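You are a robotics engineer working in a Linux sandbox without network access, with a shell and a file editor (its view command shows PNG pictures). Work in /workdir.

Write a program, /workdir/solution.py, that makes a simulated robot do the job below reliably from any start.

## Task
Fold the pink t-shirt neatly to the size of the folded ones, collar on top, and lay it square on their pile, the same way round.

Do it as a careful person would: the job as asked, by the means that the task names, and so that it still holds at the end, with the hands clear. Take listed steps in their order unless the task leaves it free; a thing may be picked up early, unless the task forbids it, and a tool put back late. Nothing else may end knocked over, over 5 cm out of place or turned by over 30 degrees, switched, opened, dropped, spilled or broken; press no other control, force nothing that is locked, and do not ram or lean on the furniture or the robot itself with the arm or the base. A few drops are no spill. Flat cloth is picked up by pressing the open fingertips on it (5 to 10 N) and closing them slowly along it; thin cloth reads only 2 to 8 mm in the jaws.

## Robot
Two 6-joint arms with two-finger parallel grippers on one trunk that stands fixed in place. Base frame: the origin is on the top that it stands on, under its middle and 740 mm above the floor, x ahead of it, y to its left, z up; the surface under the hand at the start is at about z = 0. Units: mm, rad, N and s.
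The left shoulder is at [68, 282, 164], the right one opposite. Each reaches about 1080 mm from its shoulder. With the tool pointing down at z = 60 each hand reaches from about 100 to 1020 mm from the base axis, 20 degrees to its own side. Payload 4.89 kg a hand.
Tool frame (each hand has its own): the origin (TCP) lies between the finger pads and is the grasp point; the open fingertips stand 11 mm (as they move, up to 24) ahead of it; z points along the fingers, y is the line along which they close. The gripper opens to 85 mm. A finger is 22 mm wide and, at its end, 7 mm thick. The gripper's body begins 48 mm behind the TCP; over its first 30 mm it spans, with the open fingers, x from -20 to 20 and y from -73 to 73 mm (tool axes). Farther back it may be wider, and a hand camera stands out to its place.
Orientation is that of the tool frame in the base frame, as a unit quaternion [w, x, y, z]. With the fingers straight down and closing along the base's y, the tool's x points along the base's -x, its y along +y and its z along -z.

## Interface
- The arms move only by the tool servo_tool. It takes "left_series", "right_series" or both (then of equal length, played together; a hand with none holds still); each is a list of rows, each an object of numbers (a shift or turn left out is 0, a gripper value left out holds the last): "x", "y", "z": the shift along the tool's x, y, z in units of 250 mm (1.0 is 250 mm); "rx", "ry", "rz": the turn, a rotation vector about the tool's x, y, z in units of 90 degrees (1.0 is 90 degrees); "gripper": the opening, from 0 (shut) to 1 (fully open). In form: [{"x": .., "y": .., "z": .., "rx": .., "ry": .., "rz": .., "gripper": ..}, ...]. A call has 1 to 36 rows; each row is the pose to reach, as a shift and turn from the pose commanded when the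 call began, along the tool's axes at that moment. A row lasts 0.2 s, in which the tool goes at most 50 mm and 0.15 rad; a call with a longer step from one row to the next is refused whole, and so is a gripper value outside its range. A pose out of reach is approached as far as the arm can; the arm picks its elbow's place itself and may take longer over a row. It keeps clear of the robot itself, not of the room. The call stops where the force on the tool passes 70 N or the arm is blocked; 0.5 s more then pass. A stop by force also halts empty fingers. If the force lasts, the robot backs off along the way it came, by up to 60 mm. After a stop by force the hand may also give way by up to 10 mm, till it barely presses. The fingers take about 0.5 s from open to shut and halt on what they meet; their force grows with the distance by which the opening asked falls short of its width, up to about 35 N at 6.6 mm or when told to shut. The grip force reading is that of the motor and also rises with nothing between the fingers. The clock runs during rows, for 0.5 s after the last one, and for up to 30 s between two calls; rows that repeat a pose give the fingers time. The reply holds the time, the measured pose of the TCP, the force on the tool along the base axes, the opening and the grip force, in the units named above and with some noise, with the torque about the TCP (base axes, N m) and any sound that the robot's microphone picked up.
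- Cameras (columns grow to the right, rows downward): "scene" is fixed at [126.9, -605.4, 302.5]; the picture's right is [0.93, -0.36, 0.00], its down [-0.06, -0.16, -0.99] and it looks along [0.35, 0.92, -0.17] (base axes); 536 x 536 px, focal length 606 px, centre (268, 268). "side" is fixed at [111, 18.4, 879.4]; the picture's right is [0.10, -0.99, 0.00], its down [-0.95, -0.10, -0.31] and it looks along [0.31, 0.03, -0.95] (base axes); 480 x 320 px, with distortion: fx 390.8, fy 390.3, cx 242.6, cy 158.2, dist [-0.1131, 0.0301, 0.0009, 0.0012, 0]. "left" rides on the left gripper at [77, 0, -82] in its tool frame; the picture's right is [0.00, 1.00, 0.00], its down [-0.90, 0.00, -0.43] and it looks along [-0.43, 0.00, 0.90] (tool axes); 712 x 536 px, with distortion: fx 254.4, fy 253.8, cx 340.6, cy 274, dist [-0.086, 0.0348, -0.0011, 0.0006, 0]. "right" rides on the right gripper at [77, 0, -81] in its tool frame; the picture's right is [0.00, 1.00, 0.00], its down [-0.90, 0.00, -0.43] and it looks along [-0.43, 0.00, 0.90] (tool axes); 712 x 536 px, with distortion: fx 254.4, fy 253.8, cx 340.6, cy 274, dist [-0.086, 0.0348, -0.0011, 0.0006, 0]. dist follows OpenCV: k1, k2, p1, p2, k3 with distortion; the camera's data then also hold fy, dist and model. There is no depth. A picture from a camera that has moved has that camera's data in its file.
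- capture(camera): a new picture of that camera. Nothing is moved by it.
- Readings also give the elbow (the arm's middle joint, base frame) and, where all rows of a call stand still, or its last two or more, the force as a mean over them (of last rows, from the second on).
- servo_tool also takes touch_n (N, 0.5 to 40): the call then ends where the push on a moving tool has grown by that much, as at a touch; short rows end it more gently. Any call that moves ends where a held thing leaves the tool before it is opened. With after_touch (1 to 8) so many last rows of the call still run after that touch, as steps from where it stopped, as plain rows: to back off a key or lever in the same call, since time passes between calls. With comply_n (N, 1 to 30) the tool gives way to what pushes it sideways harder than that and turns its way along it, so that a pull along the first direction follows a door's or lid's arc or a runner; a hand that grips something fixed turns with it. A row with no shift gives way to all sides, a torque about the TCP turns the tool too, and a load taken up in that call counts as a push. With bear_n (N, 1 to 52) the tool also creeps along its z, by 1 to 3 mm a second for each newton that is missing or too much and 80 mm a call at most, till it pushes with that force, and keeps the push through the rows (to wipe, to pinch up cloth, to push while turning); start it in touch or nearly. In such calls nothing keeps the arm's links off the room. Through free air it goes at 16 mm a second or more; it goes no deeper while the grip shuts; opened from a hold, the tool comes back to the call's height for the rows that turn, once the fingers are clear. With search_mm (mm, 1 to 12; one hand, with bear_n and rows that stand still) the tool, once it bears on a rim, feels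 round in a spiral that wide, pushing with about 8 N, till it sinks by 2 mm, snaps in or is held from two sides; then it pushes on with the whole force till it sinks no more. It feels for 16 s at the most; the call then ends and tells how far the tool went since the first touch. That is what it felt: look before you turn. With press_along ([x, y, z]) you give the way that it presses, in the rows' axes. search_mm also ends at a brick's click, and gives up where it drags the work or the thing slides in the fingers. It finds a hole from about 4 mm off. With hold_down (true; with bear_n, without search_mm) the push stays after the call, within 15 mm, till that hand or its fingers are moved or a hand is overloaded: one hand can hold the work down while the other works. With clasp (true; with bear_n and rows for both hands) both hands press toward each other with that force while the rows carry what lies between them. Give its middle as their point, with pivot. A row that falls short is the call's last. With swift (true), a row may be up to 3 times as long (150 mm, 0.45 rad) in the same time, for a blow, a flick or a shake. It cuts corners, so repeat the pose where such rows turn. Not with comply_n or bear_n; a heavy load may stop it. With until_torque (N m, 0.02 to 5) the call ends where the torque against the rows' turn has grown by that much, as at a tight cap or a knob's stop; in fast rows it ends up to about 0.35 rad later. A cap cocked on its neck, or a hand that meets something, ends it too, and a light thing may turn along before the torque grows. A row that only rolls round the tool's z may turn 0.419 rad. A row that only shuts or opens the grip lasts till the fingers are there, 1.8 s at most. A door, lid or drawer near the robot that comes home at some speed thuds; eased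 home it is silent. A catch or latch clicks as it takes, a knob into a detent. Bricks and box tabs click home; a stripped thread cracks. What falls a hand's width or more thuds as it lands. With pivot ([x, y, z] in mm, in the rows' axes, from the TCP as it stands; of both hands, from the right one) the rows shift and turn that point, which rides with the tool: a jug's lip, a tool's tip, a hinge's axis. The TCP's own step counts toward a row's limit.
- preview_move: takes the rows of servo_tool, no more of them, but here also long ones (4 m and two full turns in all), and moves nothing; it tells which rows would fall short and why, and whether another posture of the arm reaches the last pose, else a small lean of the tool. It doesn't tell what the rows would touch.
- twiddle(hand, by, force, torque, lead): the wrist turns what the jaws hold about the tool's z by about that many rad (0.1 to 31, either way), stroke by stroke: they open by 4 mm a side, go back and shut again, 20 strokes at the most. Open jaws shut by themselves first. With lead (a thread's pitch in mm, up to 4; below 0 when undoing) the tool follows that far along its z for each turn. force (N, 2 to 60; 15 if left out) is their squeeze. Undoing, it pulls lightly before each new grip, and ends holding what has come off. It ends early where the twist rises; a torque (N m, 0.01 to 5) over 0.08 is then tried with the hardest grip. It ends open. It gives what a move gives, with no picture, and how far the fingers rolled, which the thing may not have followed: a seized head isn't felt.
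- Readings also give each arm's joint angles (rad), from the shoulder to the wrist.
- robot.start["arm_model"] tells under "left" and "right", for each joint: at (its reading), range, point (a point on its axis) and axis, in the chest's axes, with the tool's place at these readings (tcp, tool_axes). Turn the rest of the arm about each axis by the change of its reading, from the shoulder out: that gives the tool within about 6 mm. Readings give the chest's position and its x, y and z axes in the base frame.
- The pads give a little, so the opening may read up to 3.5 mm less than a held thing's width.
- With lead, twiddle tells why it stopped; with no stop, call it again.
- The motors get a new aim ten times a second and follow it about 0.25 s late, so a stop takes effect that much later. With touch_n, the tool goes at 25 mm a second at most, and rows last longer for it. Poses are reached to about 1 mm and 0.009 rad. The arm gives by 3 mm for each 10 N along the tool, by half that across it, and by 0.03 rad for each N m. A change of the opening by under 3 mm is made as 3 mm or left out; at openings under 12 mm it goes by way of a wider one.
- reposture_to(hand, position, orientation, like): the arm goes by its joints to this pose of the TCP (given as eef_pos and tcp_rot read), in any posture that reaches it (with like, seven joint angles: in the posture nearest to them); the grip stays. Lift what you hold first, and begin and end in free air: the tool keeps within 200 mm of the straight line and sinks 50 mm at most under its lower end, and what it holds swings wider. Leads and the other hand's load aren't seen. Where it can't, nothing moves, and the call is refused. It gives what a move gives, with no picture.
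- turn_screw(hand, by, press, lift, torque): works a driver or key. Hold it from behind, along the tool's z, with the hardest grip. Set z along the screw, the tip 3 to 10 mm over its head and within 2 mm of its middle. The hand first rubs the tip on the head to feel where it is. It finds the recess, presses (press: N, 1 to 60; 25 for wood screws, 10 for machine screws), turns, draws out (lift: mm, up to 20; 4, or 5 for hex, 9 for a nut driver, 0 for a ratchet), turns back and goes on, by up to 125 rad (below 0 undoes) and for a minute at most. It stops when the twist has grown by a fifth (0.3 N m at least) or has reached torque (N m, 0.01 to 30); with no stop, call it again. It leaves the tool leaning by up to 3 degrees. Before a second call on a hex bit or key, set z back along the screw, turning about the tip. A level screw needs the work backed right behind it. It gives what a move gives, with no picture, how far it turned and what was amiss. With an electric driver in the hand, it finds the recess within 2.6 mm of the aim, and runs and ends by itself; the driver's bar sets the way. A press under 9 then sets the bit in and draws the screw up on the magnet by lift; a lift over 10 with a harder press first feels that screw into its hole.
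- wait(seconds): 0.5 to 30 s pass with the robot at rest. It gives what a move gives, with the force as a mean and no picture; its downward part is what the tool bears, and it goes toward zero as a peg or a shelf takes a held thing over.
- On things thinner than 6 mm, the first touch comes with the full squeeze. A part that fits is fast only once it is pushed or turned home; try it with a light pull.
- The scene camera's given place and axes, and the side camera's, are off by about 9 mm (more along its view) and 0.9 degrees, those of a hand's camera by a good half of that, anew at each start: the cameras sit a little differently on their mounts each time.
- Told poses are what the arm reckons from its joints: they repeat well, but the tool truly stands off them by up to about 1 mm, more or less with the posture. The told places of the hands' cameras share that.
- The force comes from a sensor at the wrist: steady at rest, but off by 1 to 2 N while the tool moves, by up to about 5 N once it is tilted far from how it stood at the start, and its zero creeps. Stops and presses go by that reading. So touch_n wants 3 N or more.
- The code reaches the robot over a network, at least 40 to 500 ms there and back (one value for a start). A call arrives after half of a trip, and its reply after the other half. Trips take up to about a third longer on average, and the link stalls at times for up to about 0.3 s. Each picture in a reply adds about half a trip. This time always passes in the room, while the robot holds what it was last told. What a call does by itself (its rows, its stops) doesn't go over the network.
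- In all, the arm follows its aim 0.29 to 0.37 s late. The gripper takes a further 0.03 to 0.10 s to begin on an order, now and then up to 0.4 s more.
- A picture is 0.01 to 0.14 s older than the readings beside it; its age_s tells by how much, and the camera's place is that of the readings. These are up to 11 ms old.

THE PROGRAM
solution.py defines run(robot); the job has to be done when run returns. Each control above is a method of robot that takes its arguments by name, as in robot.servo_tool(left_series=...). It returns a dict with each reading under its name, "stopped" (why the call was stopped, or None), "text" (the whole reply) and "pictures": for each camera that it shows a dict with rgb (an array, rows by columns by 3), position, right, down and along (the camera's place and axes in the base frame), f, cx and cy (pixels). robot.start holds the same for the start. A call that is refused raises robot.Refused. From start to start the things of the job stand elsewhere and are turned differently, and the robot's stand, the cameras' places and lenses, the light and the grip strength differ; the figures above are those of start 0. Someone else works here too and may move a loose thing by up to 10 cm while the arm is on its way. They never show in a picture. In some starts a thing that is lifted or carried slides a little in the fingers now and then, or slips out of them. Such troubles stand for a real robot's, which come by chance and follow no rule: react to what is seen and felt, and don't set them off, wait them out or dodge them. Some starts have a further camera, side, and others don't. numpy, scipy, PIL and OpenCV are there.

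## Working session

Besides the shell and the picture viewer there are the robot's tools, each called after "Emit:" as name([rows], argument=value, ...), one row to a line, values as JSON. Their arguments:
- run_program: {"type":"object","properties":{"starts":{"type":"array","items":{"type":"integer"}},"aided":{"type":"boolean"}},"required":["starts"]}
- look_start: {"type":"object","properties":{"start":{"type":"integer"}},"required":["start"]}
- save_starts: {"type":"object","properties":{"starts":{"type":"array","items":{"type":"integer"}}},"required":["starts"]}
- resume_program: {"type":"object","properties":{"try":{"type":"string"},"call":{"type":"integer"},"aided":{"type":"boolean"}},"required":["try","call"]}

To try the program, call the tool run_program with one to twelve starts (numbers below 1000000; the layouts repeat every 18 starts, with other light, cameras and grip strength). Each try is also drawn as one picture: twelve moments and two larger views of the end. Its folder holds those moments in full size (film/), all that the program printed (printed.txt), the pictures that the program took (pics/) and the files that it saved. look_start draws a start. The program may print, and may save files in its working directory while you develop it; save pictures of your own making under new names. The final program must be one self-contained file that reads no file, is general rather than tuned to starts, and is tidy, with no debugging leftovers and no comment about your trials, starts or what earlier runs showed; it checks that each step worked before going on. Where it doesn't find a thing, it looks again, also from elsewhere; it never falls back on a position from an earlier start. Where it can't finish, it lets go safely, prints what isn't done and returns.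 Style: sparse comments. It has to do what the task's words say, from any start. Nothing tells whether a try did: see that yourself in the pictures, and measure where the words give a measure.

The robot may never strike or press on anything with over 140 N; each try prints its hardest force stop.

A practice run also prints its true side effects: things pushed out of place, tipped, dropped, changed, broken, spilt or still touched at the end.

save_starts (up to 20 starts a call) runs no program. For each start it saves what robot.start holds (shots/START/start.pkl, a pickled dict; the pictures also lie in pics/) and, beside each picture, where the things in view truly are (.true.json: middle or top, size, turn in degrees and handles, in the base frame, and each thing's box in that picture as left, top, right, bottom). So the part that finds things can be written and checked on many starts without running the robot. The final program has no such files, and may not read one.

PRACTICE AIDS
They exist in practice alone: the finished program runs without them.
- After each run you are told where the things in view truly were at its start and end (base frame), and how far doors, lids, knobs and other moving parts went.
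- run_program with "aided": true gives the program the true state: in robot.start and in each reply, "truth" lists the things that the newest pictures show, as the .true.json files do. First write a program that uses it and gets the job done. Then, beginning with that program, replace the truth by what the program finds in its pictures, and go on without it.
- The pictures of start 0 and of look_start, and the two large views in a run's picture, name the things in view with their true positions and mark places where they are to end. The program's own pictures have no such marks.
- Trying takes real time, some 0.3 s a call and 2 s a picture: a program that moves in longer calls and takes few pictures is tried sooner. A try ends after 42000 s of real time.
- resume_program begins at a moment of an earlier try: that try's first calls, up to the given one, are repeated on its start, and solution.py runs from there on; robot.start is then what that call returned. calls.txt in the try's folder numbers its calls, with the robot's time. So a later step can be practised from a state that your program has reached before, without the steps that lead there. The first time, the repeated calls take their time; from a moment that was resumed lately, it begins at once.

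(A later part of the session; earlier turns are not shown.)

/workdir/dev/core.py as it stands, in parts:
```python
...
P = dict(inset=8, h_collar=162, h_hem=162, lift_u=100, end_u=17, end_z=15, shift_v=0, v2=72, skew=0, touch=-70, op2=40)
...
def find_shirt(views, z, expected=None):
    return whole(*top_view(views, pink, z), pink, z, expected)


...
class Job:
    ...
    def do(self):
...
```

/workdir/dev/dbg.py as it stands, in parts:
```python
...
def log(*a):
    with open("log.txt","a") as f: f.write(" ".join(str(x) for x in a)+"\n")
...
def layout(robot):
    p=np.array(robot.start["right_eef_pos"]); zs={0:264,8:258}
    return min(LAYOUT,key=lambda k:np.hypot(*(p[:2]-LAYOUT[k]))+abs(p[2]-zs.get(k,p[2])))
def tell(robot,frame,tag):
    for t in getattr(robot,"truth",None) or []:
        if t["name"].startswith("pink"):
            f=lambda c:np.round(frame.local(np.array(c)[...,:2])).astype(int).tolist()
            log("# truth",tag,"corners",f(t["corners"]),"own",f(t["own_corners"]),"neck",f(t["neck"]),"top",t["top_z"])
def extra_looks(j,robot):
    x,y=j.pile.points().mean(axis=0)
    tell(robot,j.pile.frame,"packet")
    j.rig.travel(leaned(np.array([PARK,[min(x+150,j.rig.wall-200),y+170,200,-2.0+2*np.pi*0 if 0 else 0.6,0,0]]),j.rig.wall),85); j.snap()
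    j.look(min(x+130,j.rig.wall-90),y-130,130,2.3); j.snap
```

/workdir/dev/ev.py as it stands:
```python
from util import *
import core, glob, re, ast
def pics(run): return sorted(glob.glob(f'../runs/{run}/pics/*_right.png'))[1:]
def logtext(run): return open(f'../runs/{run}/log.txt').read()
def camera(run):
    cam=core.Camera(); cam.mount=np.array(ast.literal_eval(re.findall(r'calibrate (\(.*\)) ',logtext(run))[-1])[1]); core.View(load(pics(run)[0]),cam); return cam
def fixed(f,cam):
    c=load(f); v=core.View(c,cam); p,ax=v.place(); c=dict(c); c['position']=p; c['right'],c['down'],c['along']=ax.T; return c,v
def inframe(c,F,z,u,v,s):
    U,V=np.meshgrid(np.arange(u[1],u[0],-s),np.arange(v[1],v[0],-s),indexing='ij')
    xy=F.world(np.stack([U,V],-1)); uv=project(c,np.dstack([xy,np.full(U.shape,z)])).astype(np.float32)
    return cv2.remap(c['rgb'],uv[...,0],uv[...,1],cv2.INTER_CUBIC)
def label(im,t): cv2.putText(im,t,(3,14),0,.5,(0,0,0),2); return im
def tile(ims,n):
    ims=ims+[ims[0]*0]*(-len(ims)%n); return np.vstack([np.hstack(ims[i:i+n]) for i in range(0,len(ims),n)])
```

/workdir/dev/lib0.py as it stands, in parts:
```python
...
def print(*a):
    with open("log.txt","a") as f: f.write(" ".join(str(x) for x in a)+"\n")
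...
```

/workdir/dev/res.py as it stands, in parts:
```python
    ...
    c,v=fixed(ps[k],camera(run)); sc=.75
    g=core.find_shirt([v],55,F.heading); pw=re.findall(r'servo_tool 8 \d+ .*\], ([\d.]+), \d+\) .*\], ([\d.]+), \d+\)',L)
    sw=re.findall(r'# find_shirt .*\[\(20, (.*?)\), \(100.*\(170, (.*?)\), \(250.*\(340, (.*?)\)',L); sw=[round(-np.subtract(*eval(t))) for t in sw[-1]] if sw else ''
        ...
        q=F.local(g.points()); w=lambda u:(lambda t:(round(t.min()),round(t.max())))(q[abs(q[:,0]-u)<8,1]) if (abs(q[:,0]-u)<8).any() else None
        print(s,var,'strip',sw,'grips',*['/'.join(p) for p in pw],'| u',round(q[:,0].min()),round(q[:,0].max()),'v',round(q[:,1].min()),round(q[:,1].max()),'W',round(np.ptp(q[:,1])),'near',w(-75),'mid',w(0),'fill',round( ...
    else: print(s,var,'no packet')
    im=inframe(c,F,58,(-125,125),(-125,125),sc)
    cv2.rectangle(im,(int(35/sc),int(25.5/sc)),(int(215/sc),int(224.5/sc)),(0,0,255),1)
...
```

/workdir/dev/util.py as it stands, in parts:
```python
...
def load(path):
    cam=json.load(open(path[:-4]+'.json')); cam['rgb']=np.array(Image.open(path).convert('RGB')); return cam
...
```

View /workdir/view/a.png

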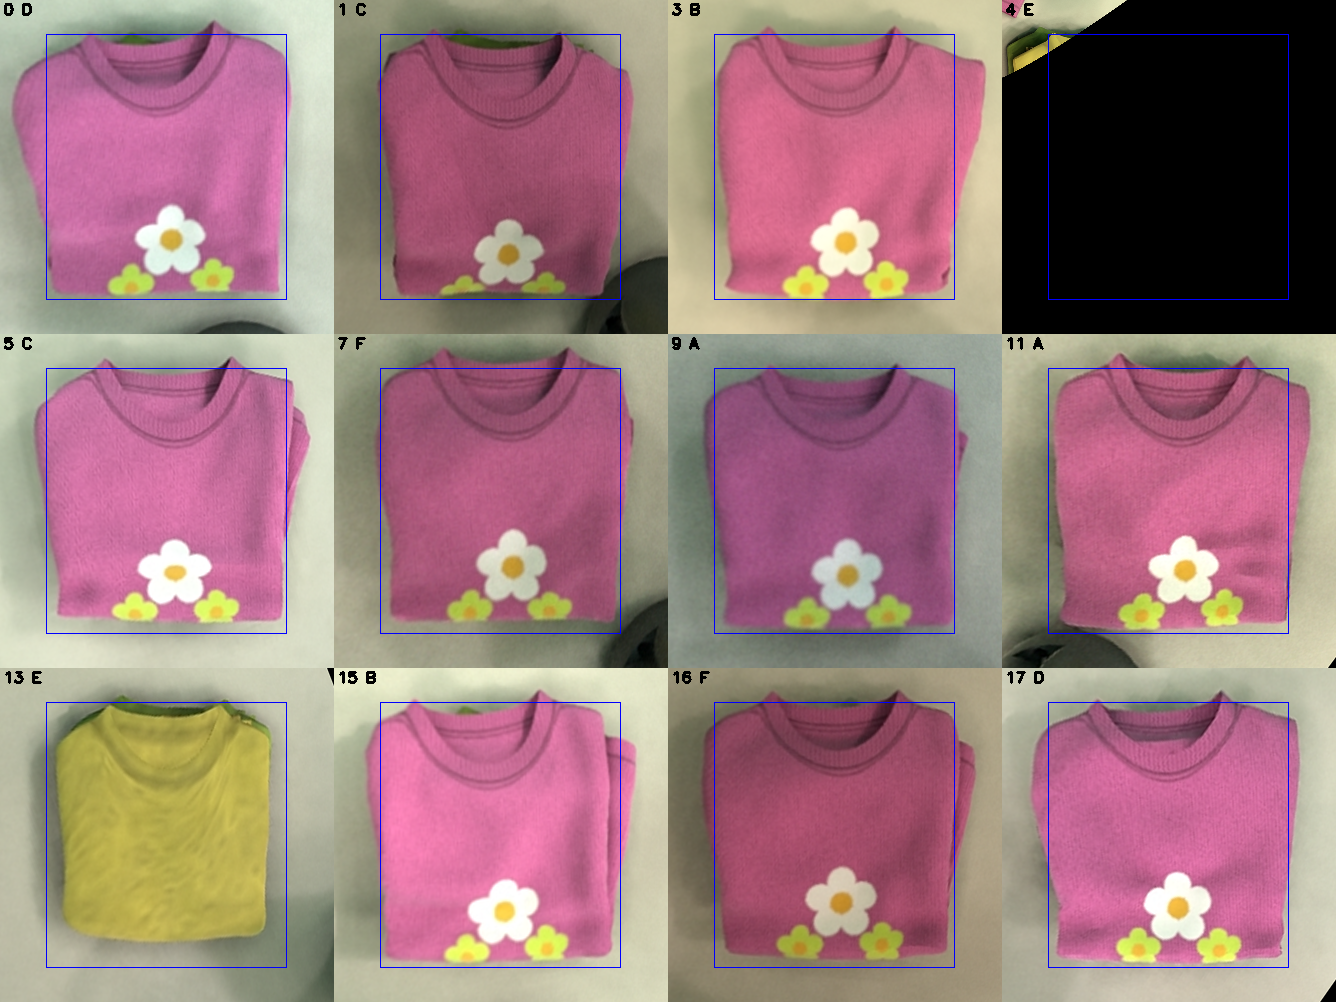

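View /workdir/view/b.png

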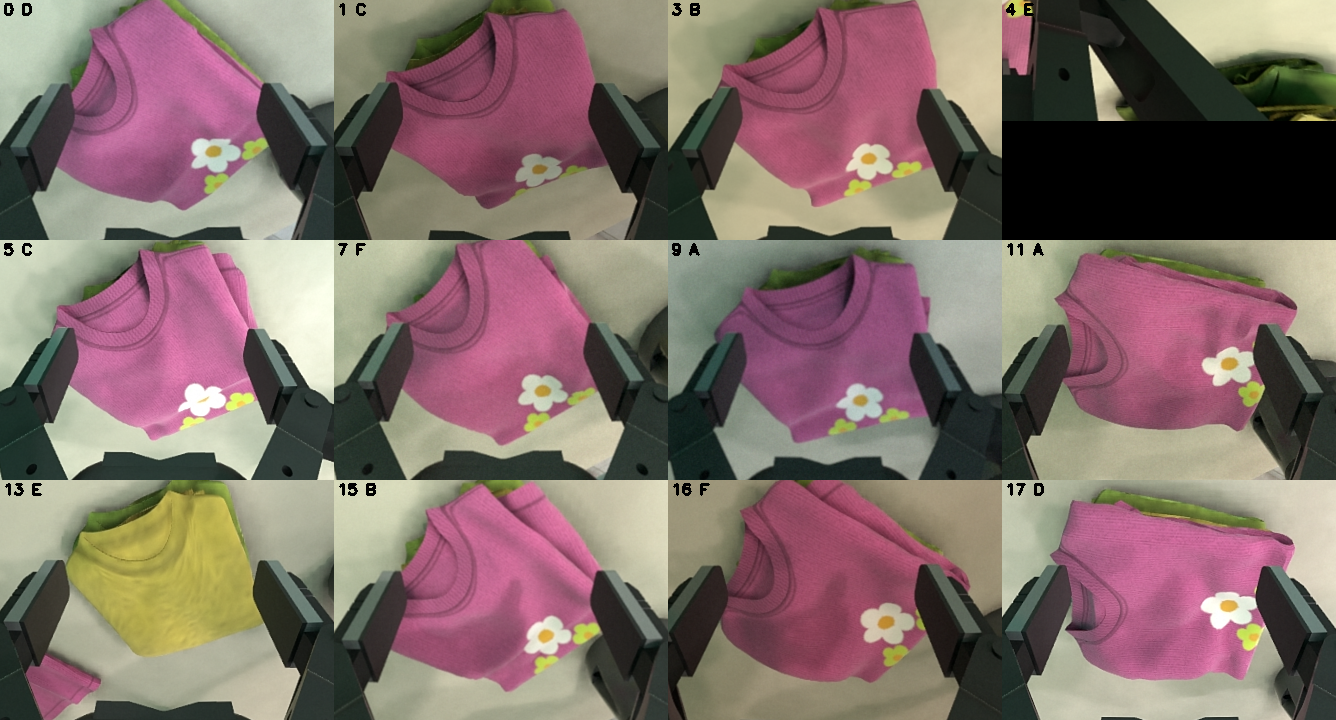

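```bash
cd /workdir/dev; grep -h "truth packet" ../runs/009_start*/log.txt | cut -c1-200; ls ../runs/009_start9 ../runs/009_start9/pics | head -50; python - <<'E'
import json,glob
f=sorted(glob.glob('../runs/009_start9/pics/*.true.json'))
print(f[-3:] )
if f: print(json.dumps(json.load(open(f[-3])))[:2500])
E
```

```text
# truth packet corners [[165, 111], [3, 83], [3, -84], [178, -92]] own [[156, 104], [154, -46], [144, 35], [148, 11]] neck [188, 12] top 76.0
# truth packet corners [[4, 77], [3, -75], [167, -98], [176, 89]] own [[181, 62], [152, -43], [152, 19], [119, -8]] neck [183, 4] top 78.0
# truth packet corners [[177, 89], [1, 82], [4, -84], [178, -100]] own [[162, 37], [165, -77], [143, 27], [125, -22]] neck [189, -4] top 74.0
# truth packet corners [[241, 461], [-107, 339], [-41, 177], [303, 318]] own [[-92, 295], [-65, 233], [187, 423], [221, 319]] neck [282, 385] top 21.0
# truth packet corners [[180, 86], [6, 82], [11, -85], [188, -78]] own [[174, 81], [174, -69], [134, 51], [122, -8]] neck [188, 18] top 81.0
# truth packet corners [[171, 102], [7, 82], [11, -86], [189, -86]] own [[153, 54], [171, -75], [135, 38], [149, 0]] neck [192, 1] top 79.0
# truth packet corners [[171, 99], [6, 79], [6, -84], [185, -98]] own [[155, 53], [158, -51], [161, 19], [140, -7]] neck [191, 9] top 78.0
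# truth packet corners [[7, 84], [6, -83], [177, -110], [186, 77]] own [[171, 51], [149, -90], [170, -2], [118, -9]] neck [190, 5] top 77.0
# truth packet corners [[9, 84], [6, -83], [184, -94], [167, 97]] own [[175, 30], [162, -80], [144, 34], [144, -1]] neck [193, 0] top 73.0
# truth packet corners [[7, 84], [3, -81], [190, -88], [181, 92]] own [[150, 57], [161, -57], [139, 37], [135, -17]] neck [195, -2] top 79.0
# truth packet corners [[7, 82], [4, -87], [179, -94], [175, 94]] own [[171, 52], [151, -60], [136, 40], [134, -12]] neck [189, 2] top 75.0
../runs/009_start9:
calls.txt
film
film.png
log.txt
pics
printed.txt
solution.py

../runs/009_start9/pics:
000_left.json
000_left.png
000_right.json
000_right.png
000_scene.json
000_scene.png
000_side.json
000_side.png
004_right.json
004_right.png
007_right.json
007_right.png
011_right.json
011_right.png
014_right.json
014_right.png
018_right.json
018_right.png
022_right.json
022_right.png
027_right.json
027_right.png
039_right.json
039_right.png
050_right.json
050_right.png
057_right.json
057_right.png
064_right.json
064_right.png
067_right.json
067_right.png
071_right.json
071_right.png
[]
```

```bash
cd /workdir/dev; cat ../runs/009_start9/printed.txt | cut -c1-1500; cat ../start0/pics/000_side.true.json 2>/dev/null | head -c 2500; ls ../shots | head -30; cat ../shots/9/pics/000_side.true.json 2>/dev/null | head -c 2500;  ls ../shots/9/pics
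```

```text
0
1
10
11
12
13
14
15
16
17
2
3
4
5
6
7
8
9
{"time_s": 0.0, "things": [{"name": "pink t-shirt", "centre": [278.0, 34.0, 2.0], "corners": [[341.0, 277.0, 3.0], [52.0, 150.0, 2.0], [99.0, -147.0, 2.0], [414.0, -178.0, 3.0]], "top_z": 9.0, "own_corners": [[52.0, 150.0, 2.0], [99.0, -147.0, 2.0], [414.0, -178.0, 3.0], [341.0, 277.0, 3.0]], "lies_open": 1.0, "neck": [456.0, 62.0, 2.0], "box": [151, 130, 323, 283]}, {"name": "folded t-shirt", "centre": [365.0, -399.0, 30.0], "size": [180.0, 199.0, 20.0], "yaw": -120.0, "tilt": 0, "foot_top_z": [20.0, 41.0], "box": [364, 133, 440, 208]}, {"name": "folded t-shirt", "centre": [361.0, -405.0, 10.0], "size": [180.0, 199.0, 20.0], "yaw": -123.0, "tilt": 0, "foot_top_z": [-2.0, 22.0], "box": [364, 166, 440, 210]}]}000_left.json
000_left.png
000_left.true.json
000_right.json
000_right.png
000_right.true.json
000_scene.json
000_scene.png
000_scene.true.json
000_side.json
000_side.png
000_side.true.json
```

```bash
cd /workdir/dev; cat > x3.py <<'E'

def dev(robot):
    k=layout(robot)
    N=dict(touch=-90,h_collar=150,h_hem=150)
    V={11:dict(N),9:dict(v2=55),15:dict(v2=45),3:dict(v2=35),1:dict(N,v2=55),5:dict(N,v2=45),0:dict(op2=62),17:dict(v2=55,op2=62),4:dict(v2=45),13:dict(N,v2=35),16:dict(v2=45,op2=62),7:dict(N,v2=45,op2=62)}[k]
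    P.update(lift_u=20); P.update(V); log("# variant",k,"_".join(f"{a}{b}" for a,b in V.items() if a[0]!="h").replace("touch-90","N").replace("v2","v").replace("op2","o"))
    j=Job(robot); st=j.stack
    def stack(strip): tell(robot,strip.frame,"strip"); return st(strip)
    j.stack=stack
    j.do(); extra_looks(j,robot)
E
cat core.py dbg.py x3.py > ../solution.py; python -c "import ast;ast.parse(open('../solution.py').read())"
python - <<'E'
import re
s=open('/workdir/dev/res.py').read()
s=s.replace("g=core.find_shirt([v],55,F.heading)","g=core.find_shirt([v],62,F.heading)").replace("im=inframe(c,F,58,","im=inframe(c,F,64,")
s=s.replace("'hem',[p[1] for p in eval(pk[0][1])[:2]])","'cv',[p[1] for p in sorted(eval(pk[0][0]))])")
open('/workdir/dev/res.py','w').write(s)
E
```

```text
(no output)
```

Emit:
run_program(starts=[11,9,15,3,1,5,0,17,4,13,16,7], aided=true)

```text
start 11: the program ran to its end; ended at 116 s after 54 calls; force stops 0; side effects: none; picture: runs/010_start11/film.png
truly, at the start (base frame, mm): pink t-shirt middle [449.0, 14.0, 2.0], its own corners (two of the hem, then the upper outer ends) [[251.0, 174.0, 2.0], [237.0, -127.0, 2.0], [539.0, -221.0, 3.0], [560.0, 239.0, 3.0]], the middle of its top edge [629.0, 6.0, 2.0], 100% lying open
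truly, at the end (base frame, mm): pink t-shirt middle [277.0, -396.0, 54.0], its own corners (two of the hem, then the upper outer ends) [[307.0, -309.0, 58.0], [364.0, -386.0, 54.0], [313.0, -342.0, 55.0], [328.0, -363.0, 48.0]], the middle of its top edge [354.0, -342.0, 42.0], 29% lying open; folded t-shirt middle [282.0, -391.0, 30.0], turned -55.0 degrees; folded t-shirt middle [289.0, -396.0, 10.0], turned -58.0 degrees

start 9: the program ran to its end; ended at 103 s after 54 calls; force stops 0; side effects: none; picture: runs/010_start9/film.png
truly, at the start (base frame, mm): pink t-shirt middle [278.0, 34.0, 2.0], its own corners (two of the hem, then the upper outer ends) [[52.0, 150.0, 2.0], [99.0, -147.0, 2.0], [414.0, -178.0, 3.0], [341.0, 277.0, 3.0]], the middle of its top edge [456.0, 62.0, 2.0], 100% lying open; folded t-shirt middle [365.0, -399.0, 30.0], turned -120.0 degrees; folded t-shirt middle [361.0, -405.0, 10.0], turned -123.0 degrees
truly, at the end (base frame, mm): pink t-shirt middle [357.0, -400.0, 54.0], its own corners (two of the hem, then the upper outer ends) [[441.0, -406.0, 51.0], [379.0, -490.0, 52.0], [422.0, -409.0, 59.0], [390.0, -428.0, 53.0]], the middle of its top edge [446.0, -450.0, 42.0], 30% lying open; folded t-shirt middle [365.0, -399.0, 30.0], turned -120.0 degrees; folded t-shirt middle [361.0, -405.0, 10.0], turned -123.0 degrees

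start 15: the simulator could not run this start; take another

start 3: the program ran to its end; ended at 104 s after 54 calls; force stops 0; side effects: none; picture: runs/010_start3/film.png
truly, at the start (base frame, mm): pink t-shirt middle [465.0, 20.0, 2.0], its own corners (two of the hem, then the upper outer ends) [[225.0, 103.0, 2.0], [315.0, -184.0, 2.0], [630.0, -169.0, 3.0], [493.0, 270.0, 3.0]], the middle of its top edge [638.0, 74.0, 2.0], 100% lying open; folded t-shirt middle [426.0, -355.0, 30.0], turned -108.0 degrees; folded t-shirt middle [426.0, -364.0, 10.0], turned -110.0 degrees
truly, at the end (base frame, mm): pink t-shirt middle [418.0, -356.0, 55.0], its own corners (two of the hem, then the upper outer ends) [[498.0, -347.0, 46.0], [485.0, -412.0, 46.0], [476.0, -332.0, 63.0], [430.0, -367.0, 54.0]], the middle of its top edge [511.0, -386.0, 42.0], 28% lying open; folded t-shirt middle [426.0, -355.0, 30.0], turned -108.0 degrees; folded t-shirt middle [426.0, -364.0, 10.0], turned -110.0 degrees

start 1: the program ran to its end; ended at 125 s after 54 calls; force stops 0; side effects: none; picture: runs/010_start1/film.png
truly, at the start (base frame, mm): pink t-shirt middle [388.0, 73.0, 2.0], its own corners (two of the hem, then the upper outer ends) [[144.0, 142.0, 2.0], [249.0, -140.0, 3.0], [563.0, -108.0, 3.0], [403.0, 323.0, 3.0]], the middle of its top edge [557.0, 135.0, 2.0], 100% lying open; folded t-shirt middle [266.0, -321.0, 30.0], turned -106.0 degrees; folded t-shirt middle [267.0, -330.0, 10.0], turned -108.0 degrees
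truly, at the end (base frame, mm): pink t-shirt middle [258.0, -318.0, 55.0], its own corners (two of the hem, then the upper outer ends) [[337.0, -307.0, 46.0], [300.0, -378.0, 58.0], [310.0, -284.0, 66.0], [282.0, -359.0, 52.0]], the middle of its top edge [352.0, -347.0, 42.0], 27% lying open; folded t-shirt middle [265.0, -321.0, 30.0], turned -106.0 degrees; folded t-shirt middle [267.0, -330.0, 10.0], turned -108.0 degrees

start 5: the program ran to its end; ended at 112 s after 54 calls; force stops 0; side effects: none; picture: runs/010_start5/film.png
truly, at the start (base frame, mm): pink t-shirt middle [423.0, 42.0, 2.0], its own corners (two of the hem, then the upper outer ends) [[218.0, 192.0, 2.0], [218.0, -109.0, 2.0], [524.0, -188.0, 3.0], [523.0, 272.0, 3.0]], the middle of its top edge [603.0, 42.0, 2.0], 100% lying open; folded t-shirt middle [472.0, -341.0, 30.0], turned -103.0 degrees; folded t-shirt middle [474.0, -349.0, 10.0], turned -105.0 degrees
truly, at the end (base frame, mm): pink t-shirt middle [468.0, -341.0, 55.0], its own corners (two of the hem, then the upper outer ends) [[559.0, -331.0, 50.0], [508.0, -405.0, 58.0], [526.0, -312.0, 62.0], [519.0, -365.0, 52.0]], the middle of its top edge [563.0, -358.0, 44.0], 28% lying open; folded t-shirt middle [472.0, -341.0, 30.0], turned -103.0 degrees; folded t-shirt middle [474.0, -349.0, 10.0], turned -105.0 degrees

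start 0: the program ran to its end; ended at 108 s after 54 calls; force stops 0; side effects: none; picture: runs/010_start0/film.png
truly, at the start (base frame, mm): pink t-shirt middle [378.0, 42.0, 2.0], its own corners (two of the hem, then the upper outer ends) [[150.0, 155.0, 2.0], [201.0, -141.0, 2.0], [516.0, -168.0, 3.0], [438.0, 286.0, 3.0]], the middle of its top edge [555.0, 72.0, 2.0], 100% lying open; folded t-shirt middle [280.0, -343.0, 30.0], turned -86.0 degrees; folded t-shirt middle [287.0, -348.0, 10.0], turned -88.0 degrees
truly, at the end (base frame, mm): pink t-shirt middle [267.0, -347.0, 52.0], its own corners (two of the hem, then the upper outer ends) [[346.0, -307.0, 48.0], [346.0, -371.0, 46.0], [329.0, -314.0, 51.0], [313.0, -345.0, 53.0]], the middle of its top edge [369.0, -332.0, 42.0], 30% lying open; folded t-shirt middle [280.0, -343.0, 30.0], turned -86.0 degrees; folded t-shirt middle [287.0, -348.0, 10.0], turned -88.0 degrees

start 17: the program ran to its end; ended at 109 s after 54 calls; force stops 0; side effects: none; picture: runs/010_start17/film.png
truly, at the start (base frame, mm): pink t-shirt middle [369.0, 83.0, 2.0], its own corners (two of the hem, then the upper outer ends) [[160.0, 229.0, 2.0], [168.0, -72.0, 3.0], [475.0, -144.0, 3.0], [464.0, 316.0, 3.0]], the middle of its top edge [549.0, 88.0, 2.0], 100% lying open; folded t-shirt middle [382.0, -413.0, 30.0], turned -54.0 degrees; folded t-shirt middle [389.0, -419.0, 10.0], turned -57.0 degrees
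truly, at the end (base frame, mm): pink t-shirt middle [370.0, -429.0, 54.0], its own corners (two of the hem, then the upper outer ends) [[396.0, -361.0, 58.0], [448.0, -421.0, 53.0], [389.0, -370.0, 52.0], [396.0, -386.0, 47.0]], the middle of its top edge [456.0, -365.0, 42.0], 30% lying open; folded t-shirt middle [382.0, -414.0, 30.0], turned -54.0 degrees; folded t-shirt middle [389.0, -419.0, 10.0], turned -57.0 degrees

start 4: the program ran to its end; ended at 98 s after 54 calls; force stops 0; side effects: none; picture: runs/010_start4/film.png
truly, at the start (base frame, mm): pink t-shirt middle [426.0, 107.0, 2.0], its own corners (two of the hem, then the upper outer ends) [[197.0, 218.0, 2.0], [251.0, -78.0, 2.0], [566.0, -101.0, 3.0], [483.0, 351.0, 3.0]], the middle of its top edge [603.0, 139.0, 2.0], 100% lying open; folded t-shirt middle [196.0, -200.0, 30.0], turned -53.0 degrees; folded t-shirt middle [203.0, -206.0, 10.0], turned -56.0 degrees
truly, at the end (base frame, mm): pink t-shirt middle [196.0, -206.0, 55.0], its own corners (two of the hem, then the upper outer ends) [[211.0, -111.0, 44.0], [287.0, -199.0, 51.0], [215.0, -177.0, 53.0], [225.0, -118.0, 44.0]], the middle of its top edge [290.0, -163.0, 42.0], 32% lying open; folded t-shirt middle [196.0, -200.0, 30.0], turned -53.0 degrees; folded t-shirt middle [203.0, -206.0, 10.0], turned -56.0 degrees

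start 13: the program ran to its end; ended at 99 s after 54 calls; force stops 0; side effects: none; picture: runs/010_start13/film.png
truly, at the start (base frame, mm): pink t-shirt middle [315.0, 98.0, 2.0], its own corners (two of the hem, then the upper outer ends) [[162.0, 300.0, 2.0], [77.0, 11.0, 2.0], [347.0, -152.0, 3.0], [477.0, 290.0, 3.0]], the middle of its top edge [488.0, 47.0, 2.0], 100% lying open
truly, at the end (base frame, mm): pink t-shirt middle [254.0, -244.0, 55.0], its own corners (two of the hem, then the upper outer ends) [[343.0, -218.0, 50.0], [293.0, -318.0, 54.0], [317.0, -234.0, 59.0], [296.0, -262.0, 49.0]], the middle of its top edge [349.0, -283.0, 41.0], 29% lying open; folded t-shirt middle [258.0, -242.0, 30.0], turned -112.0 degrees; folded t-shirt middle [258.0, -251.0, 10.0], turned -114.0 degrees

start 16: the program ran to its end; ended at 105 s after 54 calls; force stops 0; side effects: none; picture: runs/010_start16/film.png
truly, at the start (base frame, mm): pink t-shirt middle [350.0, 109.0, 2.0], its own corners (two of the hem, then the upper outer ends) [[166.0, 285.0, 2.0], [127.0, -13.0, 2.0], [420.0, -132.0, 3.0], [480.0, 324.0, 3.0]], the middle of its top edge [528.0, 86.0, 2.0], 100% lying open; folded t-shirt middle [326.0, -349.0, 30.0], turned -75.0 degrees
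truly, at the end (base frame, mm): pink t-shirt middle [308.0, -356.0, 53.0], its own corners (two of the hem, then the upper outer ends) [[358.0, -291.0, 62.0], [396.0, -371.0, 51.0], [341.0, -318.0, 58.0], [358.0, -327.0, 48.0]], the middle of its top edge [409.0, -338.0, 42.0], 31% lying open; folded t-shirt middle [326.0, -349.0, 30.0], turned -75.0 degrees; folded t-shirt middle [334.0, -350.0, 10.0], turned -78.0 degrees

start 7: the program ran to its end; ended at 109 s after 54 calls; force stops 0; side effects: none; picture: runs/010_start7/film.png
truly, at the start (base frame, mm): pink t-shirt middle [421.0, 142.0, 2.0], its own corners (two of the hem, then the upper outer ends) [[257.0, 337.0, 2.0], [186.0, 44.0, 3.0], [464.0, -106.0, 3.0], [573.0, 342.0, 3.0]], the middle of its top edge [596.0, 99.0, 2.0], 100% lying open
truly, at the end (base frame, mm): pink t-shirt middle [236.0, -268.0, 54.0], its own corners (two of the hem, then the upper outer ends) [[331.0, -243.0, 47.0], [285.0, -325.0, 59.0], [278.0, -223.0, 58.0], [258.0, -318.0, 66.0]], the middle of its top edge [338.0, -267.0, 42.0], 27% lying open; folded t-shirt middle [250.0, -269.0, 30.0], turned -95.0 degrees; folded t-shirt middle [255.0, -277.0, 10.0], turned -97.0 degrees
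```

```bash
cd /workdir/dev; python res.py 010; tail -12 ../runs/010_start15/log.txt | cut -c1-250; ls ../runs/010_start15
```

```text
0 o62 strip [166, 170, 163] grips 3.2/3.5 8.4/8.4 | u -104 102 v -98 97 W 195 near (-86, 82) mid (-91, 93) fill 0.75 neck [185, 5] top 73.0 cv [-82, 79, 97, -102]
1 N_v55 strip [155, 158, 154] grips 3.0/3.4 8.0/6.8 | u -99 106 v -88 88 W 177 near (-78, 80) mid (-84, 84) fill 0.752 neck [185, 1] top 77.0 cv [-78, 77, -85, 85]
3 v35 strip [162, 166, 164] grips 3.3/3.3 8.4/8.4 | u -94 99 v -94 85 W 179 near (-86, 77) mid (-91, 85) fill 0.792 neck [186, -1] top 79.0 cv [80, -85, 89, -88]
4 v45 strip [177, 183, 174] grips 3.5/3.5 5.1/7.6 | u -92 116 v -103 106 W 208 near (-95, 87) mid (-100, 98) fill 0.751 neck [188, -22] top 87.0 cv [-94, 86, 118, -88]
5 N_v45 strip [152, 156, 155] grips 3.2/3.6 8.1/8.8 | u -92 106 v -88 94 W 182 near (-76, 77) mid (-83, 85) fill 0.749 neck [187, 6] top 83.0 cv [73, -78, 91, -88]
7 N_v45_o62 strip [161, 156, 151] grips 3.2/3.6 7.6/8.5 | u -100 100 v -88 85 W 172 near (-80, 75) mid (-87, 81) fill 0.781 neck [180, 11] top 78.0 cv [-73, 80, -75, 86]
9 v55 strip [170, 168, 163] grips 3.2/3.7 6.9/6.4 | u -93 102 v -101 94 W 195 near (-81, 81) mid (-97, 87) fill 0.756 neck [191, -3] top 77.0 cv [-78, 82, 90, -99]
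11 N strip [154, 158, 153] grips 3.1/3.7 7.5/8.5 | u -95 99 v -101 97 W 198 near (-79, 76) mid (-93, 90) fill 0.74 neck [180, 1] top 80.0 cv [77, -75, 102, -102]
13 N_v35 strip [160, 155, 154] grips 3.3/4.1 5.9/7.0 | u -91 113 v -90 93 W 183 near (-78, 73) mid (-84, 87) fill 0.736 neck [193, -4] top 77.0 cv [-76, 72, -89, 70]
15 v45 no packet
16 v45_o62 strip [170, 173, 174] grips 3.2/3.5 7.5/8.8 | u -108 91 v -98 91 W 189 near (-87, 87) mid (-94, 90) fill 0.789 neck [177, -10] top 79.0 cv [-92, 91, 88, -94]
17 v55_o62 strip [166, 168, 160] grips 3.1/3.9 7.0/8.6 | u -109 96 v -97 77 W 174 near (-90, 76) mid (-95, 76) fill 0.779 neck [182, -3] top 79.0 cv [75, -93, 74, -99]
# find_wall 730.0 0.3s
14 servo_tool 14  t 27.3 real 9  ([450, 270, 404], [0, 0, 0], 85.2, 0) ([388, -330, 284], [0, 0, 0], 85.2, 0)
15 capture right
17 servo_tool 19  t 32.6 real 12  ([450, 270, 404], [0, 0, 0], 85.2, 0) ([380, -372, 284], [0, 0, 0], 85.2, 0)
18 capture right
# find_pile {'o': [215.5, -401.4], 'mid': [309.2, -401.4], 'deg': 0.0, 'L': 187.5, 'W': 174.0, 'z': 29.0} 0.4s
# side_fold_plan [11.0, 0.0] 0.0s
20 servo_tool 19  t 38.3 real 12  ([489, -41, 90], [0, 0, 0], 36.4, 0) ([166, -44, 88], [0, -1, 0], 36.4, 0)
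21 capture right
# track ([-0.9, -0.2], 0.0) 0.0s
22 servo_tool 4  t 40.4 real 16  ([490, -42, 30], [1, 0, 0], 36.4, 0) ([168, -44, 30], [0, 0, 0], 36.4, 0)
23 servo_tool 4 7 t 42.1 real 68  ([490, -42, 26], [-1, 1, 8], 36.9, 1) ([168, -43, 25], [-1, -2, 11], 36.9, 1)
log.txt
pics
printed.txt
solution.py
```

View /workdir/view/a.png

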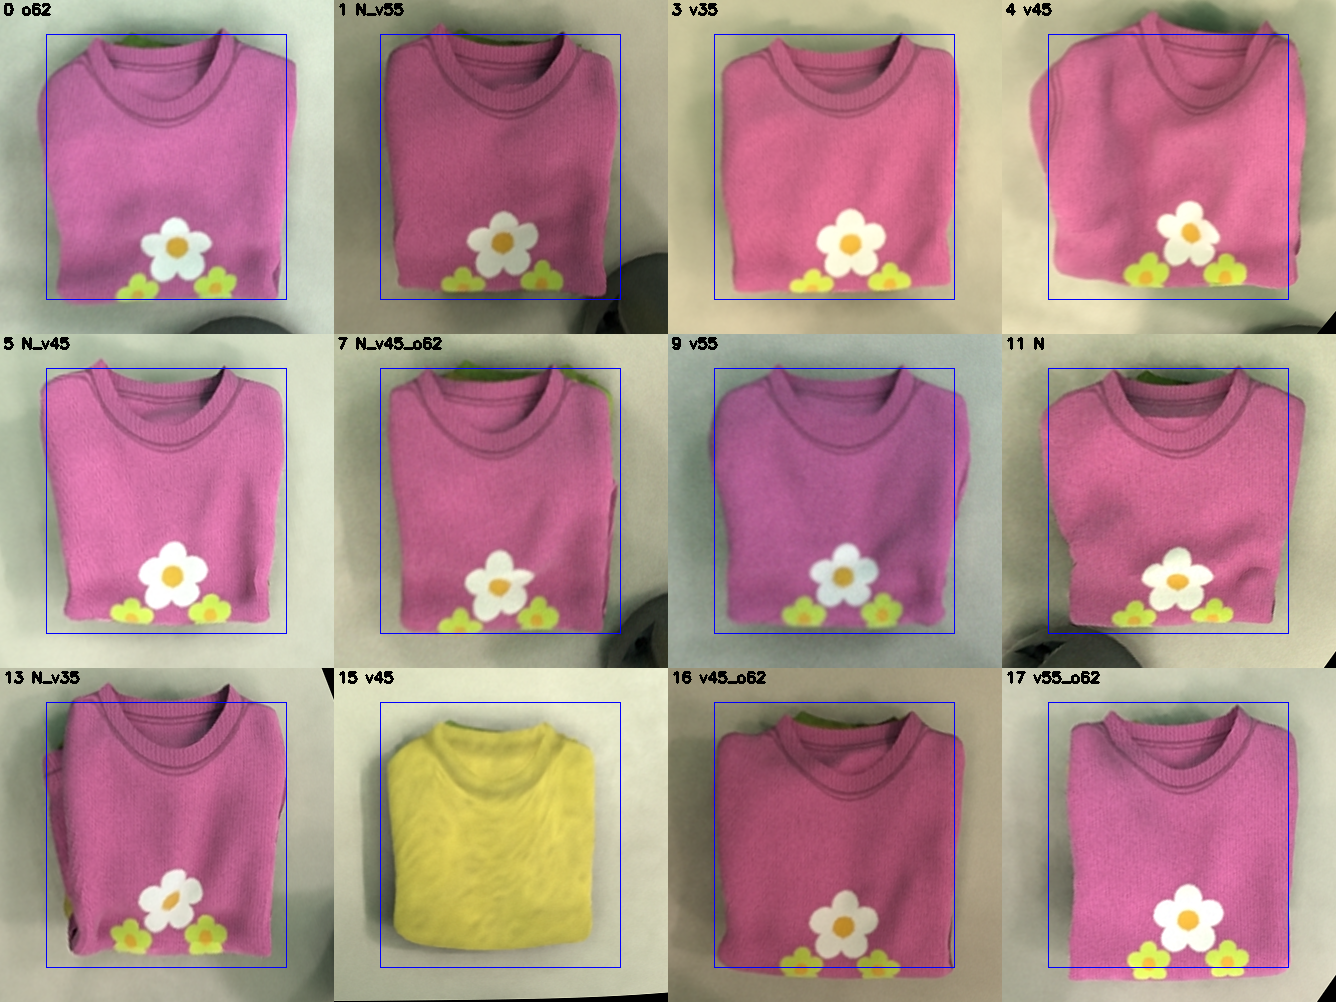

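```bash
cd /workdir/dev; cat ../runs/010_start15/printed.txt; sed -n '14,60p' ../runs/010_start4/log.txt | cut -c1-230; for s in 0 1 3 4 5 7 9 11 13 16 17; do grep -h "servo_tool [48] [0-9]" ../runs/010_start$s/log.txt | awk '{printf "%s/%s ", $6,$8}'; echo; done
```

```text
15 capture right
17 servo_tool 19  t 28.4 real 12  ([449, 270, 404], [0, 1, -1], 85.3, 0) ([380, -173, 284], [0, 0, 1], 85.3, 0)
18 capture right
# find_pile {'o': [125.7, -256.4], 'mid': [201.2, -200.7], 'deg': 36.4, 'L': 187.6, 'W': 171.0, 'z': 34.0} 0.3s
# side_fold_plan [0.0, 0.0] 0.0s
20 servo_tool 17  t 33.2 real 11  ([583, 58, 90], [-1, 0, 0], 35.9, 0) ([265, -3, 90], [0, 0, 0], 35.9, 0)
21 capture right
# track ([-0.4, 0.1], -0.1) 0.0s
22 servo_tool 4  t 34.9 real 17  ([583, 59, 30], [-1, 0, 0], 35.9, 0) ([264, -2, 29], [0, 0, 0], 35.9, 0)
23 servo_tool 4 7 t 36.4 real 65  ([583, 58, 25], [-2, 1, 7], 35.9, 0) ([264, -1, 25], [-1, 0, 8], 36.5, 1)
24 servo_tool 8 7 t 40.0 real 231  ([583, 58, 26], [0, 0, 6], 3.5, 23) ([264, -1, 26], [0, 2, 6], 3.5, 23)
25 servo_tool 14  t 43.7 real 216  ([546, -10, 340], [-1, 1, -1], 3.5, 23) ([219, -11, 341], [1, 0, -1], 3.5, 22)
26 servo_tool 12  t 46.8 real 171  ([546, 181, 186], [-1, 0, -1], 3.5, 23) ([219, 182, 186], [0, 0, 0], 3.5, 23)
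27 servo_tool 12  t 49.9 real 118  ([544, -22, 36], [-3, -2, 0], 3.5, 23) ([220, -22, 36], [0, 2, 1], 3.5, 22)
28 servo_tool 8  t 52.4 real 49  ([543, -57, 120], [-3, -1, 0], 19.7, 0) ([220, -57, 119], [0, 2, 0], 20.5, 0)
30 servo_tool 20  t 57.3 real 11  ([449, 270, 403], [-1, 1, 0], 85.3, 0) ([390, 87, 354], [0, 0, 0], 85.3, 0)
31 capture right
# find_shirt ({'o': [197.2, 57.6], 'mid': [389.1, 59.3], 'deg': 0.5, 'L': 383.9, 'W': 185.2, 'z': 12.0}, [(20, -89.0, 88.0), (100, -89.0, 92.0), (170, -89.0, 94.0), (250, -91.0, 89.0), (340, -86.0, 88.0)]) 0.1s
# truth strip corners [[367, 84], [-1, 86], [-2, -91], [372, -80]] own [[2, 41], [-2, -35], [300, 42], [292, -30]] neck [376, -12] top 25.0
33 servo_tool 19  t 62.2 real 11  ([382, 118, 94], [0, 2, 0], 39.7, 0) ([381, 2, 94], [0, 1, 0], 40.0, 0)
# laying_plan (36, 0, [[-0.94, -0.09, 0.13], [2.21, 0.09, -0.13]], [[-0.93, 0.03, 0.49], [2.22, -0.01, 0.17]]) 4.5s
36 servo_tool 3  t 64.9 real 3  ([380, 119, 92], [0, 1, 0], 40.0, 0) ([382, 2, 93], [0, 1, 1], 40.0, 0)
37 capture right
# track ([-2.8, -3.8], 0.3) 0.0s
38 servo_tool 4  t 66.7 real 19  ([380, 110, 33], [0, 2, 0], 40.0, 0) ([381, 12, 34], [0, 0, 0], 40.5, 0)
39 servo_tool 4 7 t 68.2 real 45  ([381, 109, 28], [-1, 2, 6], 40.5, 0) ([382, 13, 27], [-1, 0, 7], 40.5, 0)
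40 servo_tool 8 7 t 70.7 real 105  ([381, 109, 30], [0, 2, 5], 5.1, 15) ([382, 13, 30], [0, 0, 6], 7.6, 18)
41 servo_tool 10  t 73.4 real 83  ([400, 111, 272], [0, 2, 0], 4.9, 14) ([402, 11, 271], [0, 1, -1], 7.6, 17)
42 servo_tool 11  t 76.3 real 76  ([257, -100, 278], [0, 1, 0], 4.9, 14) ([314, -179, 279], [0, 1, 0], 7.3, 17)
43 capture right
# track ([-0.3, 0.7], -0.1) 0.0s
44 servo_tool 13  t 79.8 real 101  ([113, -199, 82], [3, 4, 0], 4.3, 13) ([166, -278, 84], [0, 1, 1], 7.3, 17)
45 servo_tool 8  t 82.5 real 72  ([115, -156, 161], [2, 4, 0], 19.7, 0) ([164, -262, 172], [0, 0, 0], 20.5, 0)
47 servo_tool 27  t 88.8 real 12  ([451, 269, 405], [0, 0, -1], 85.3, 0) ([370, -143, 324], [0, 0, 0], 85.3, 0)
48 capture right
# find_shirt ({'o': [124.2, -264.7], 'mid': [204.8, -195.4], 'deg': 40.7, 'L': 212.4, 'W': 209.5, 'z': 59.0}, [(20, -90.0, 94.0), (100, -100.0, 101.0), (170, -98.0, 100.0)]) 0.1s
# truth packet corners [[146, 118], [8, 86], [8, -94], [186, -88]] own [[155, 66], [164, -49], [119, 11], [162, 52]] neck [188, -22] top 87.0
50 servo_tool 12  t 92.2 real 7  ([450, 270, 404], [0, 0, 0], 85.3, 0) ([351, -30, 224], [0, 1, 0], 85.3, 0)
51 capture right
53 servo_tool 21  t 97.5 real 10  ([450, 270, 404], [0, 0, 0], 85.3, 0) ([278, -272, 154], [0, 1, 0], 85.3, 0)
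54 capture right
38.3/58 42.2/261 70.5/46 79.2/362 
46.0/64 50.1/277 83.1/57 91.4/294 
37.7/60 40.5/189 68.1/50 75.8/322 
36.4/65 40.0/231 68.2/45 70.7/105 
37.3/58 45.6/531 72.3/40 84.6/391 
38.6/53 42.3/255 71.1/33 80.8/344 
38.4/52 42.5/307 70.7/35 74.8/139 
40.3/53 44.3/287 74.0/43 85.7/319 
37.5/54 41.0/253 68.6/48 71.8/137 
37.8/54 41.7/260 69.3/34 77.8/281 
42.1/68 44.7/185 74.8/51 78.9/172 
```

View /workdir/runs/010_start4/film.png

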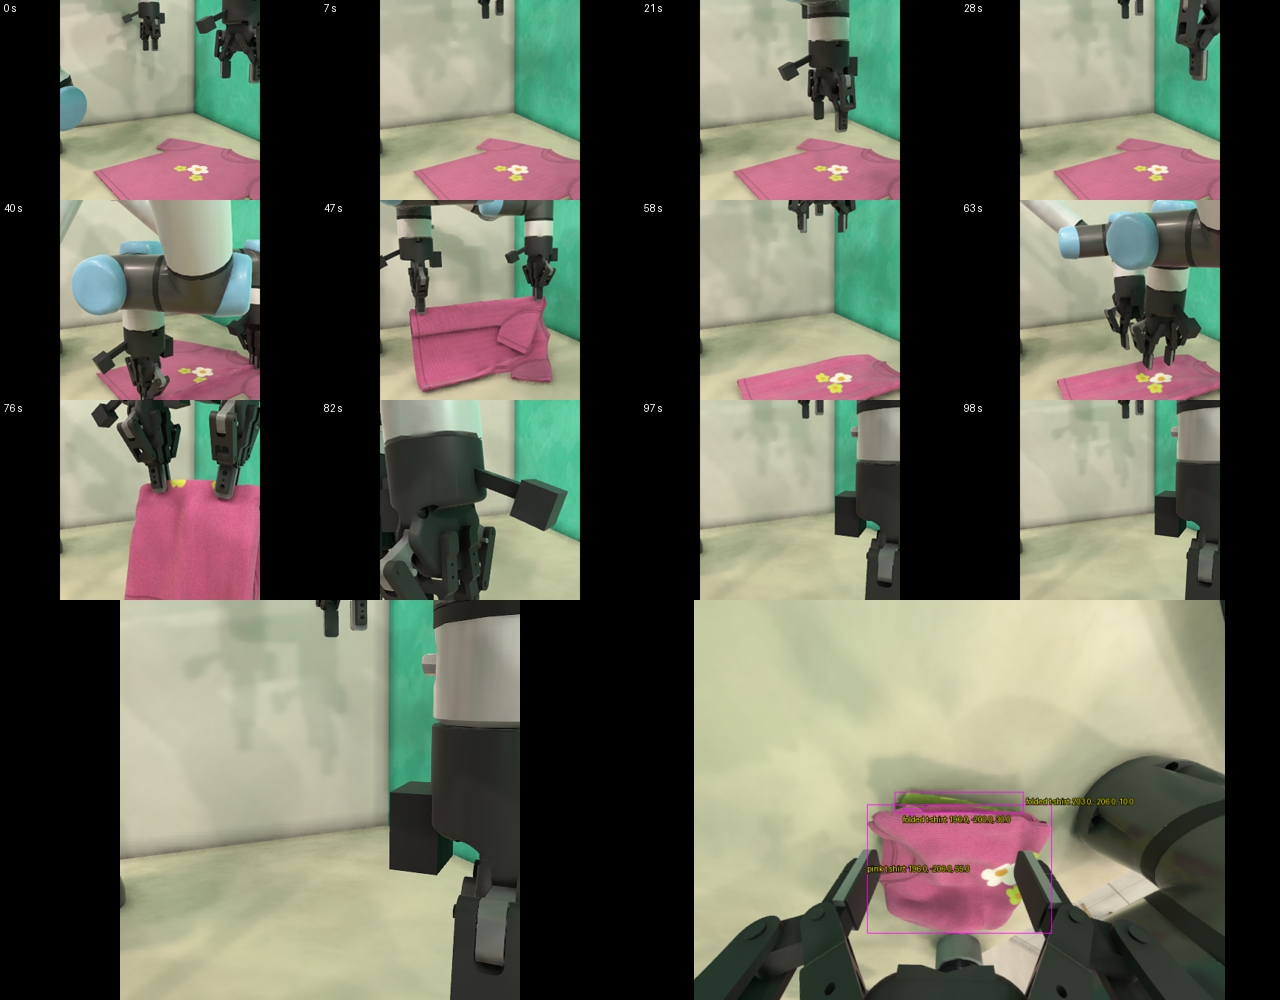

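```bash
cd /workdir/dev; for r in ../runs/009_start* ../runs/010_start*; do echo "$(basename $r) $(grep -h '# variant' $r/log.txt | cut -c11-) $(grep -h "find_shirt.*'z': 12" $r/log.txt | sed "s/.*'o': \(\[[^]]*\]\).*'deg': \([^,]*\),.*}, /\1 \2 /; s/\.0//g" | cut -c1-110) $(grep -h 'truth strip' $r/log.txt | sed 's/.*own//')"; done
```

```text
009_start0 0 D (8, 162, 162, 170) [190.7, 63.5] -1 [(20, -89, 90), (100, -87, 87), (170, -85, 82), (250, -85, 82), (340, -80, 82)]) 0.1s  [[-3, 51], [7, -33], [309, 54], [287, -38]] neck [383, 3] top 22.0
009_start1 1 C (8, 150, 150, 100) [198.2, 53.9] 0.1 [(20, -79, 78), (100, -80, 79), (170, -80, 79), (250, -80, 79), (340, -76, 76)]) 0.1s  [[-3, 24], [-1, -20], [303, 59], [284, -35]] neck [378, 4] top 24.0
009_start11 11 A (8, 162, 162, 100) [197.5, 57.1] 0 [(20, -84, 82), (100, -83, 84), (170, -83, 85), (250, -84, 79), (340, -80, 81)]) 0.1s  [[-4, 34], [-4, -25], [300, 55], [286, -38]] neck [376, 2] top 21.0
009_start13 13 E (14, 155, 155, 100) [197.4, 58.5] -0.6 [(20, -84, 84), (100, -83, 82), (170, -82, 81), (250, -81, 79), (340, -77, 82)]) 0.1s  [[-5, 42], [-1, -26], [302, 61], [296, -47]] neck [377, -8] top 22.0
009_start15 15 B (8, 150, 168, 100) [193.4, 60.1] -1.1 [(20, -90, 87), (100, -85, 86), (170, -84, 84), (250, -79, 80), (340, -76, 75)]) 0.1s  [[-5, 53], [3, -27], [306, 59], [278, -36]] neck [381, 9] top 35.0
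009_start16 16 F (8, 162, 162, 20) [196.8, 60.6] -0.6 [(20, -86, 85), (100, -84, 86), (170, -84, 85), (250, -84, 82), (340, -81, 83)]) 0.1s  [[-4, 34], [-2, -29], [302, 54], [290, -42]] neck [377, 3] top 22.0
009_start17 17 D (8, 162, 162, 170) [197.1, 56.2] 0.5 [(20, -85, 80), (100, -83, 82), (170, -83, 85), (250, -82, 83), (340, -80, 80)]) 0.1s  [[-2, 33], [1, -22], [303, 54], [284, -38]] neck [378, -1] top 23.0
009_start3 3 B (8, 150, 168, 100) [193.4, 60.2] -1.1 [(20, -88, 89), (100, -85, 84), (170, -84, 84), (250, -81, 81), (340, -76, 74)]) 0.1s  [[-6, 50], [2, -29], [304, 59], [280, -37]] neck [381, 6] top 22.0
009_start4 4 E (14, 155, 155, 100) [385.9, -25.5] 90 [(20, -199, 190), (100, -191, 187)]) 0.1s  [[121, 189], [57, 192], [142, -115], [46, -105]] neck [67, -189] top 23.0
009_start5 5 C (8, 150, 150, 100) [194.6, 57.1] -0.1 [(20, -84, 82), (100, -82, 83), (170, -82, 83), (250, -81, 81), (340, -79, 78)]) 0.1s  [[-2, 31], [-2, -25], [304, 54], [286, -36]] neck [376, 1] top 25.0
009_start7 7 F (8, 162, 162, 20) [195.3, 62.8] -1 [(20, -85, 85), (100, -85, 86), (170, -85, 84), (250, -83, 83), (340, -81, 81)]) 0.1s  [[-3, 38], [-1, -31], [302, 54], [286, -41]] neck [379, 4] top 22.0
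009_start9 9 A (8, 162, 162, 100) [195.9, 59.5] 0.1 [(20, -82, 81), (100, -82, 83), (170, -84, 84), (250, -82, 81), (340, -81, 82)]) 0.2s  [[-4, 35], [-2, -25], [303, 55], [287, -38]] neck [378, 1] top 22.0
010_start0 0 o62 [197.5, 58] 0.1 [(20, -85, 81), (100, -84, 84), (170, -84, 86), (250, -82, 83), (340, -81, 82)]) 0.1s  [[-1, 32], [-1, -24], [305, 54], [283, -38]] neck [380, -2] top 23.0
010_start1 1 N_v55 [195.9, 50.4] 0.5 [(20, -78, 77), (100, -78, 79), (170, -79, 79), (250, -80, 78), (340, -77, 77)]) 0.1s  [[-1, 19], [0, -16], [306, 60], [294, -53]] neck [378, 4] top 22.0
010_start11 11 N [197, 51.8] 0.4 [(20, -77, 77), (100, -80, 78), (170, -79, 79), (250, -78, 76), (340, -77, 76)]) 0.1s  [[-4, 21], [-1, -18], [304, 60], [281, -45]] neck [377, 6] top 21.0
010_start13 13 N_v35 [195.9, 56.4] -0.4 [(20, -80, 80), (100, -80, 79), (170, -78, 77), (250, -79, 77), (340, -77, 77)]) 0.1s  [[-2, 26], [-2, -25], [303, 58], [291, -56]] neck [378, 3] top 22.0
010_start15 15 v45  
010_start16 16 v45_o62 [197.3, 58.1] -0.4 [(20, -85, 85), (100, -84, 85), (170, -87, 86), (250, -88, 85), (340, -86, 88)]) 0.1s  [[1, 34], [-2, -31], [298, 43], [301, -33]] neck [378, -5] top 23.0
010_start17 17 v55_o62 [195.5, 56.9] 0.4 [(20, -84, 82), (100, -83, 83), (170, -84, 84), (250, -83, 82), (340, -80, 80)]) 0.1s  [[-1, 34], [0, -22], [306, 54], [285, -38]] neck [379, -1] top 23.0
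010_start3 3 v35 [197.8, 53.3] 0.7 [(20, -82, 80), (100, -83, 82), (170, -82, 84), (250, -83, 82), (340, -82, 82)]) 0.1s  [[-3, 36], [-2, -20], [302, 55], [280, -34]] neck [377, 1] top 22.0
010_start4 4 v45 [197.2, 57.6] 0.5 [(20, -89, 88), (100, -89, 92), (170, -89, 94), (250, -91, 89), (340, -86, 88)]) 0.1s  [[2, 41], [-2, -35], [300, 42], [292, -30]] neck [376, -12] top 25.0
010_start5 5 N_v45 [194.7, 52.2] 0.6 [(20, -77, 75), (100, -77, 79), (170, -78, 78), (250, -79, 77), (340, -77, 78)]) 0.1s  [[-1, 16], [-2, -21], [304, 59], [286, -49]] neck [378, 4] top 24.0
010_start7 7 N_v45_o62 [196.8, 56.3] -1 [(20, -82, 79), (100, -79, 80), (170, -79, 77), (250, -78, 76), (340, -75, 76)]) 0.1s  [[-4, 15], [-3, -28], [301, 61], [292, -60]] neck [376, 9] top 22.0
010_start9 9 v55 [195.9, 61.1] -0.4 [(20, -85, 85), (100, -83, 85), (170, -84, 84), (250, -85, 82), (340, -81, 82)]) 0.1s  [[-3, 32], [-2, -29], [300, 53], [289, -41]] neck [378, 2] top 22.0
```

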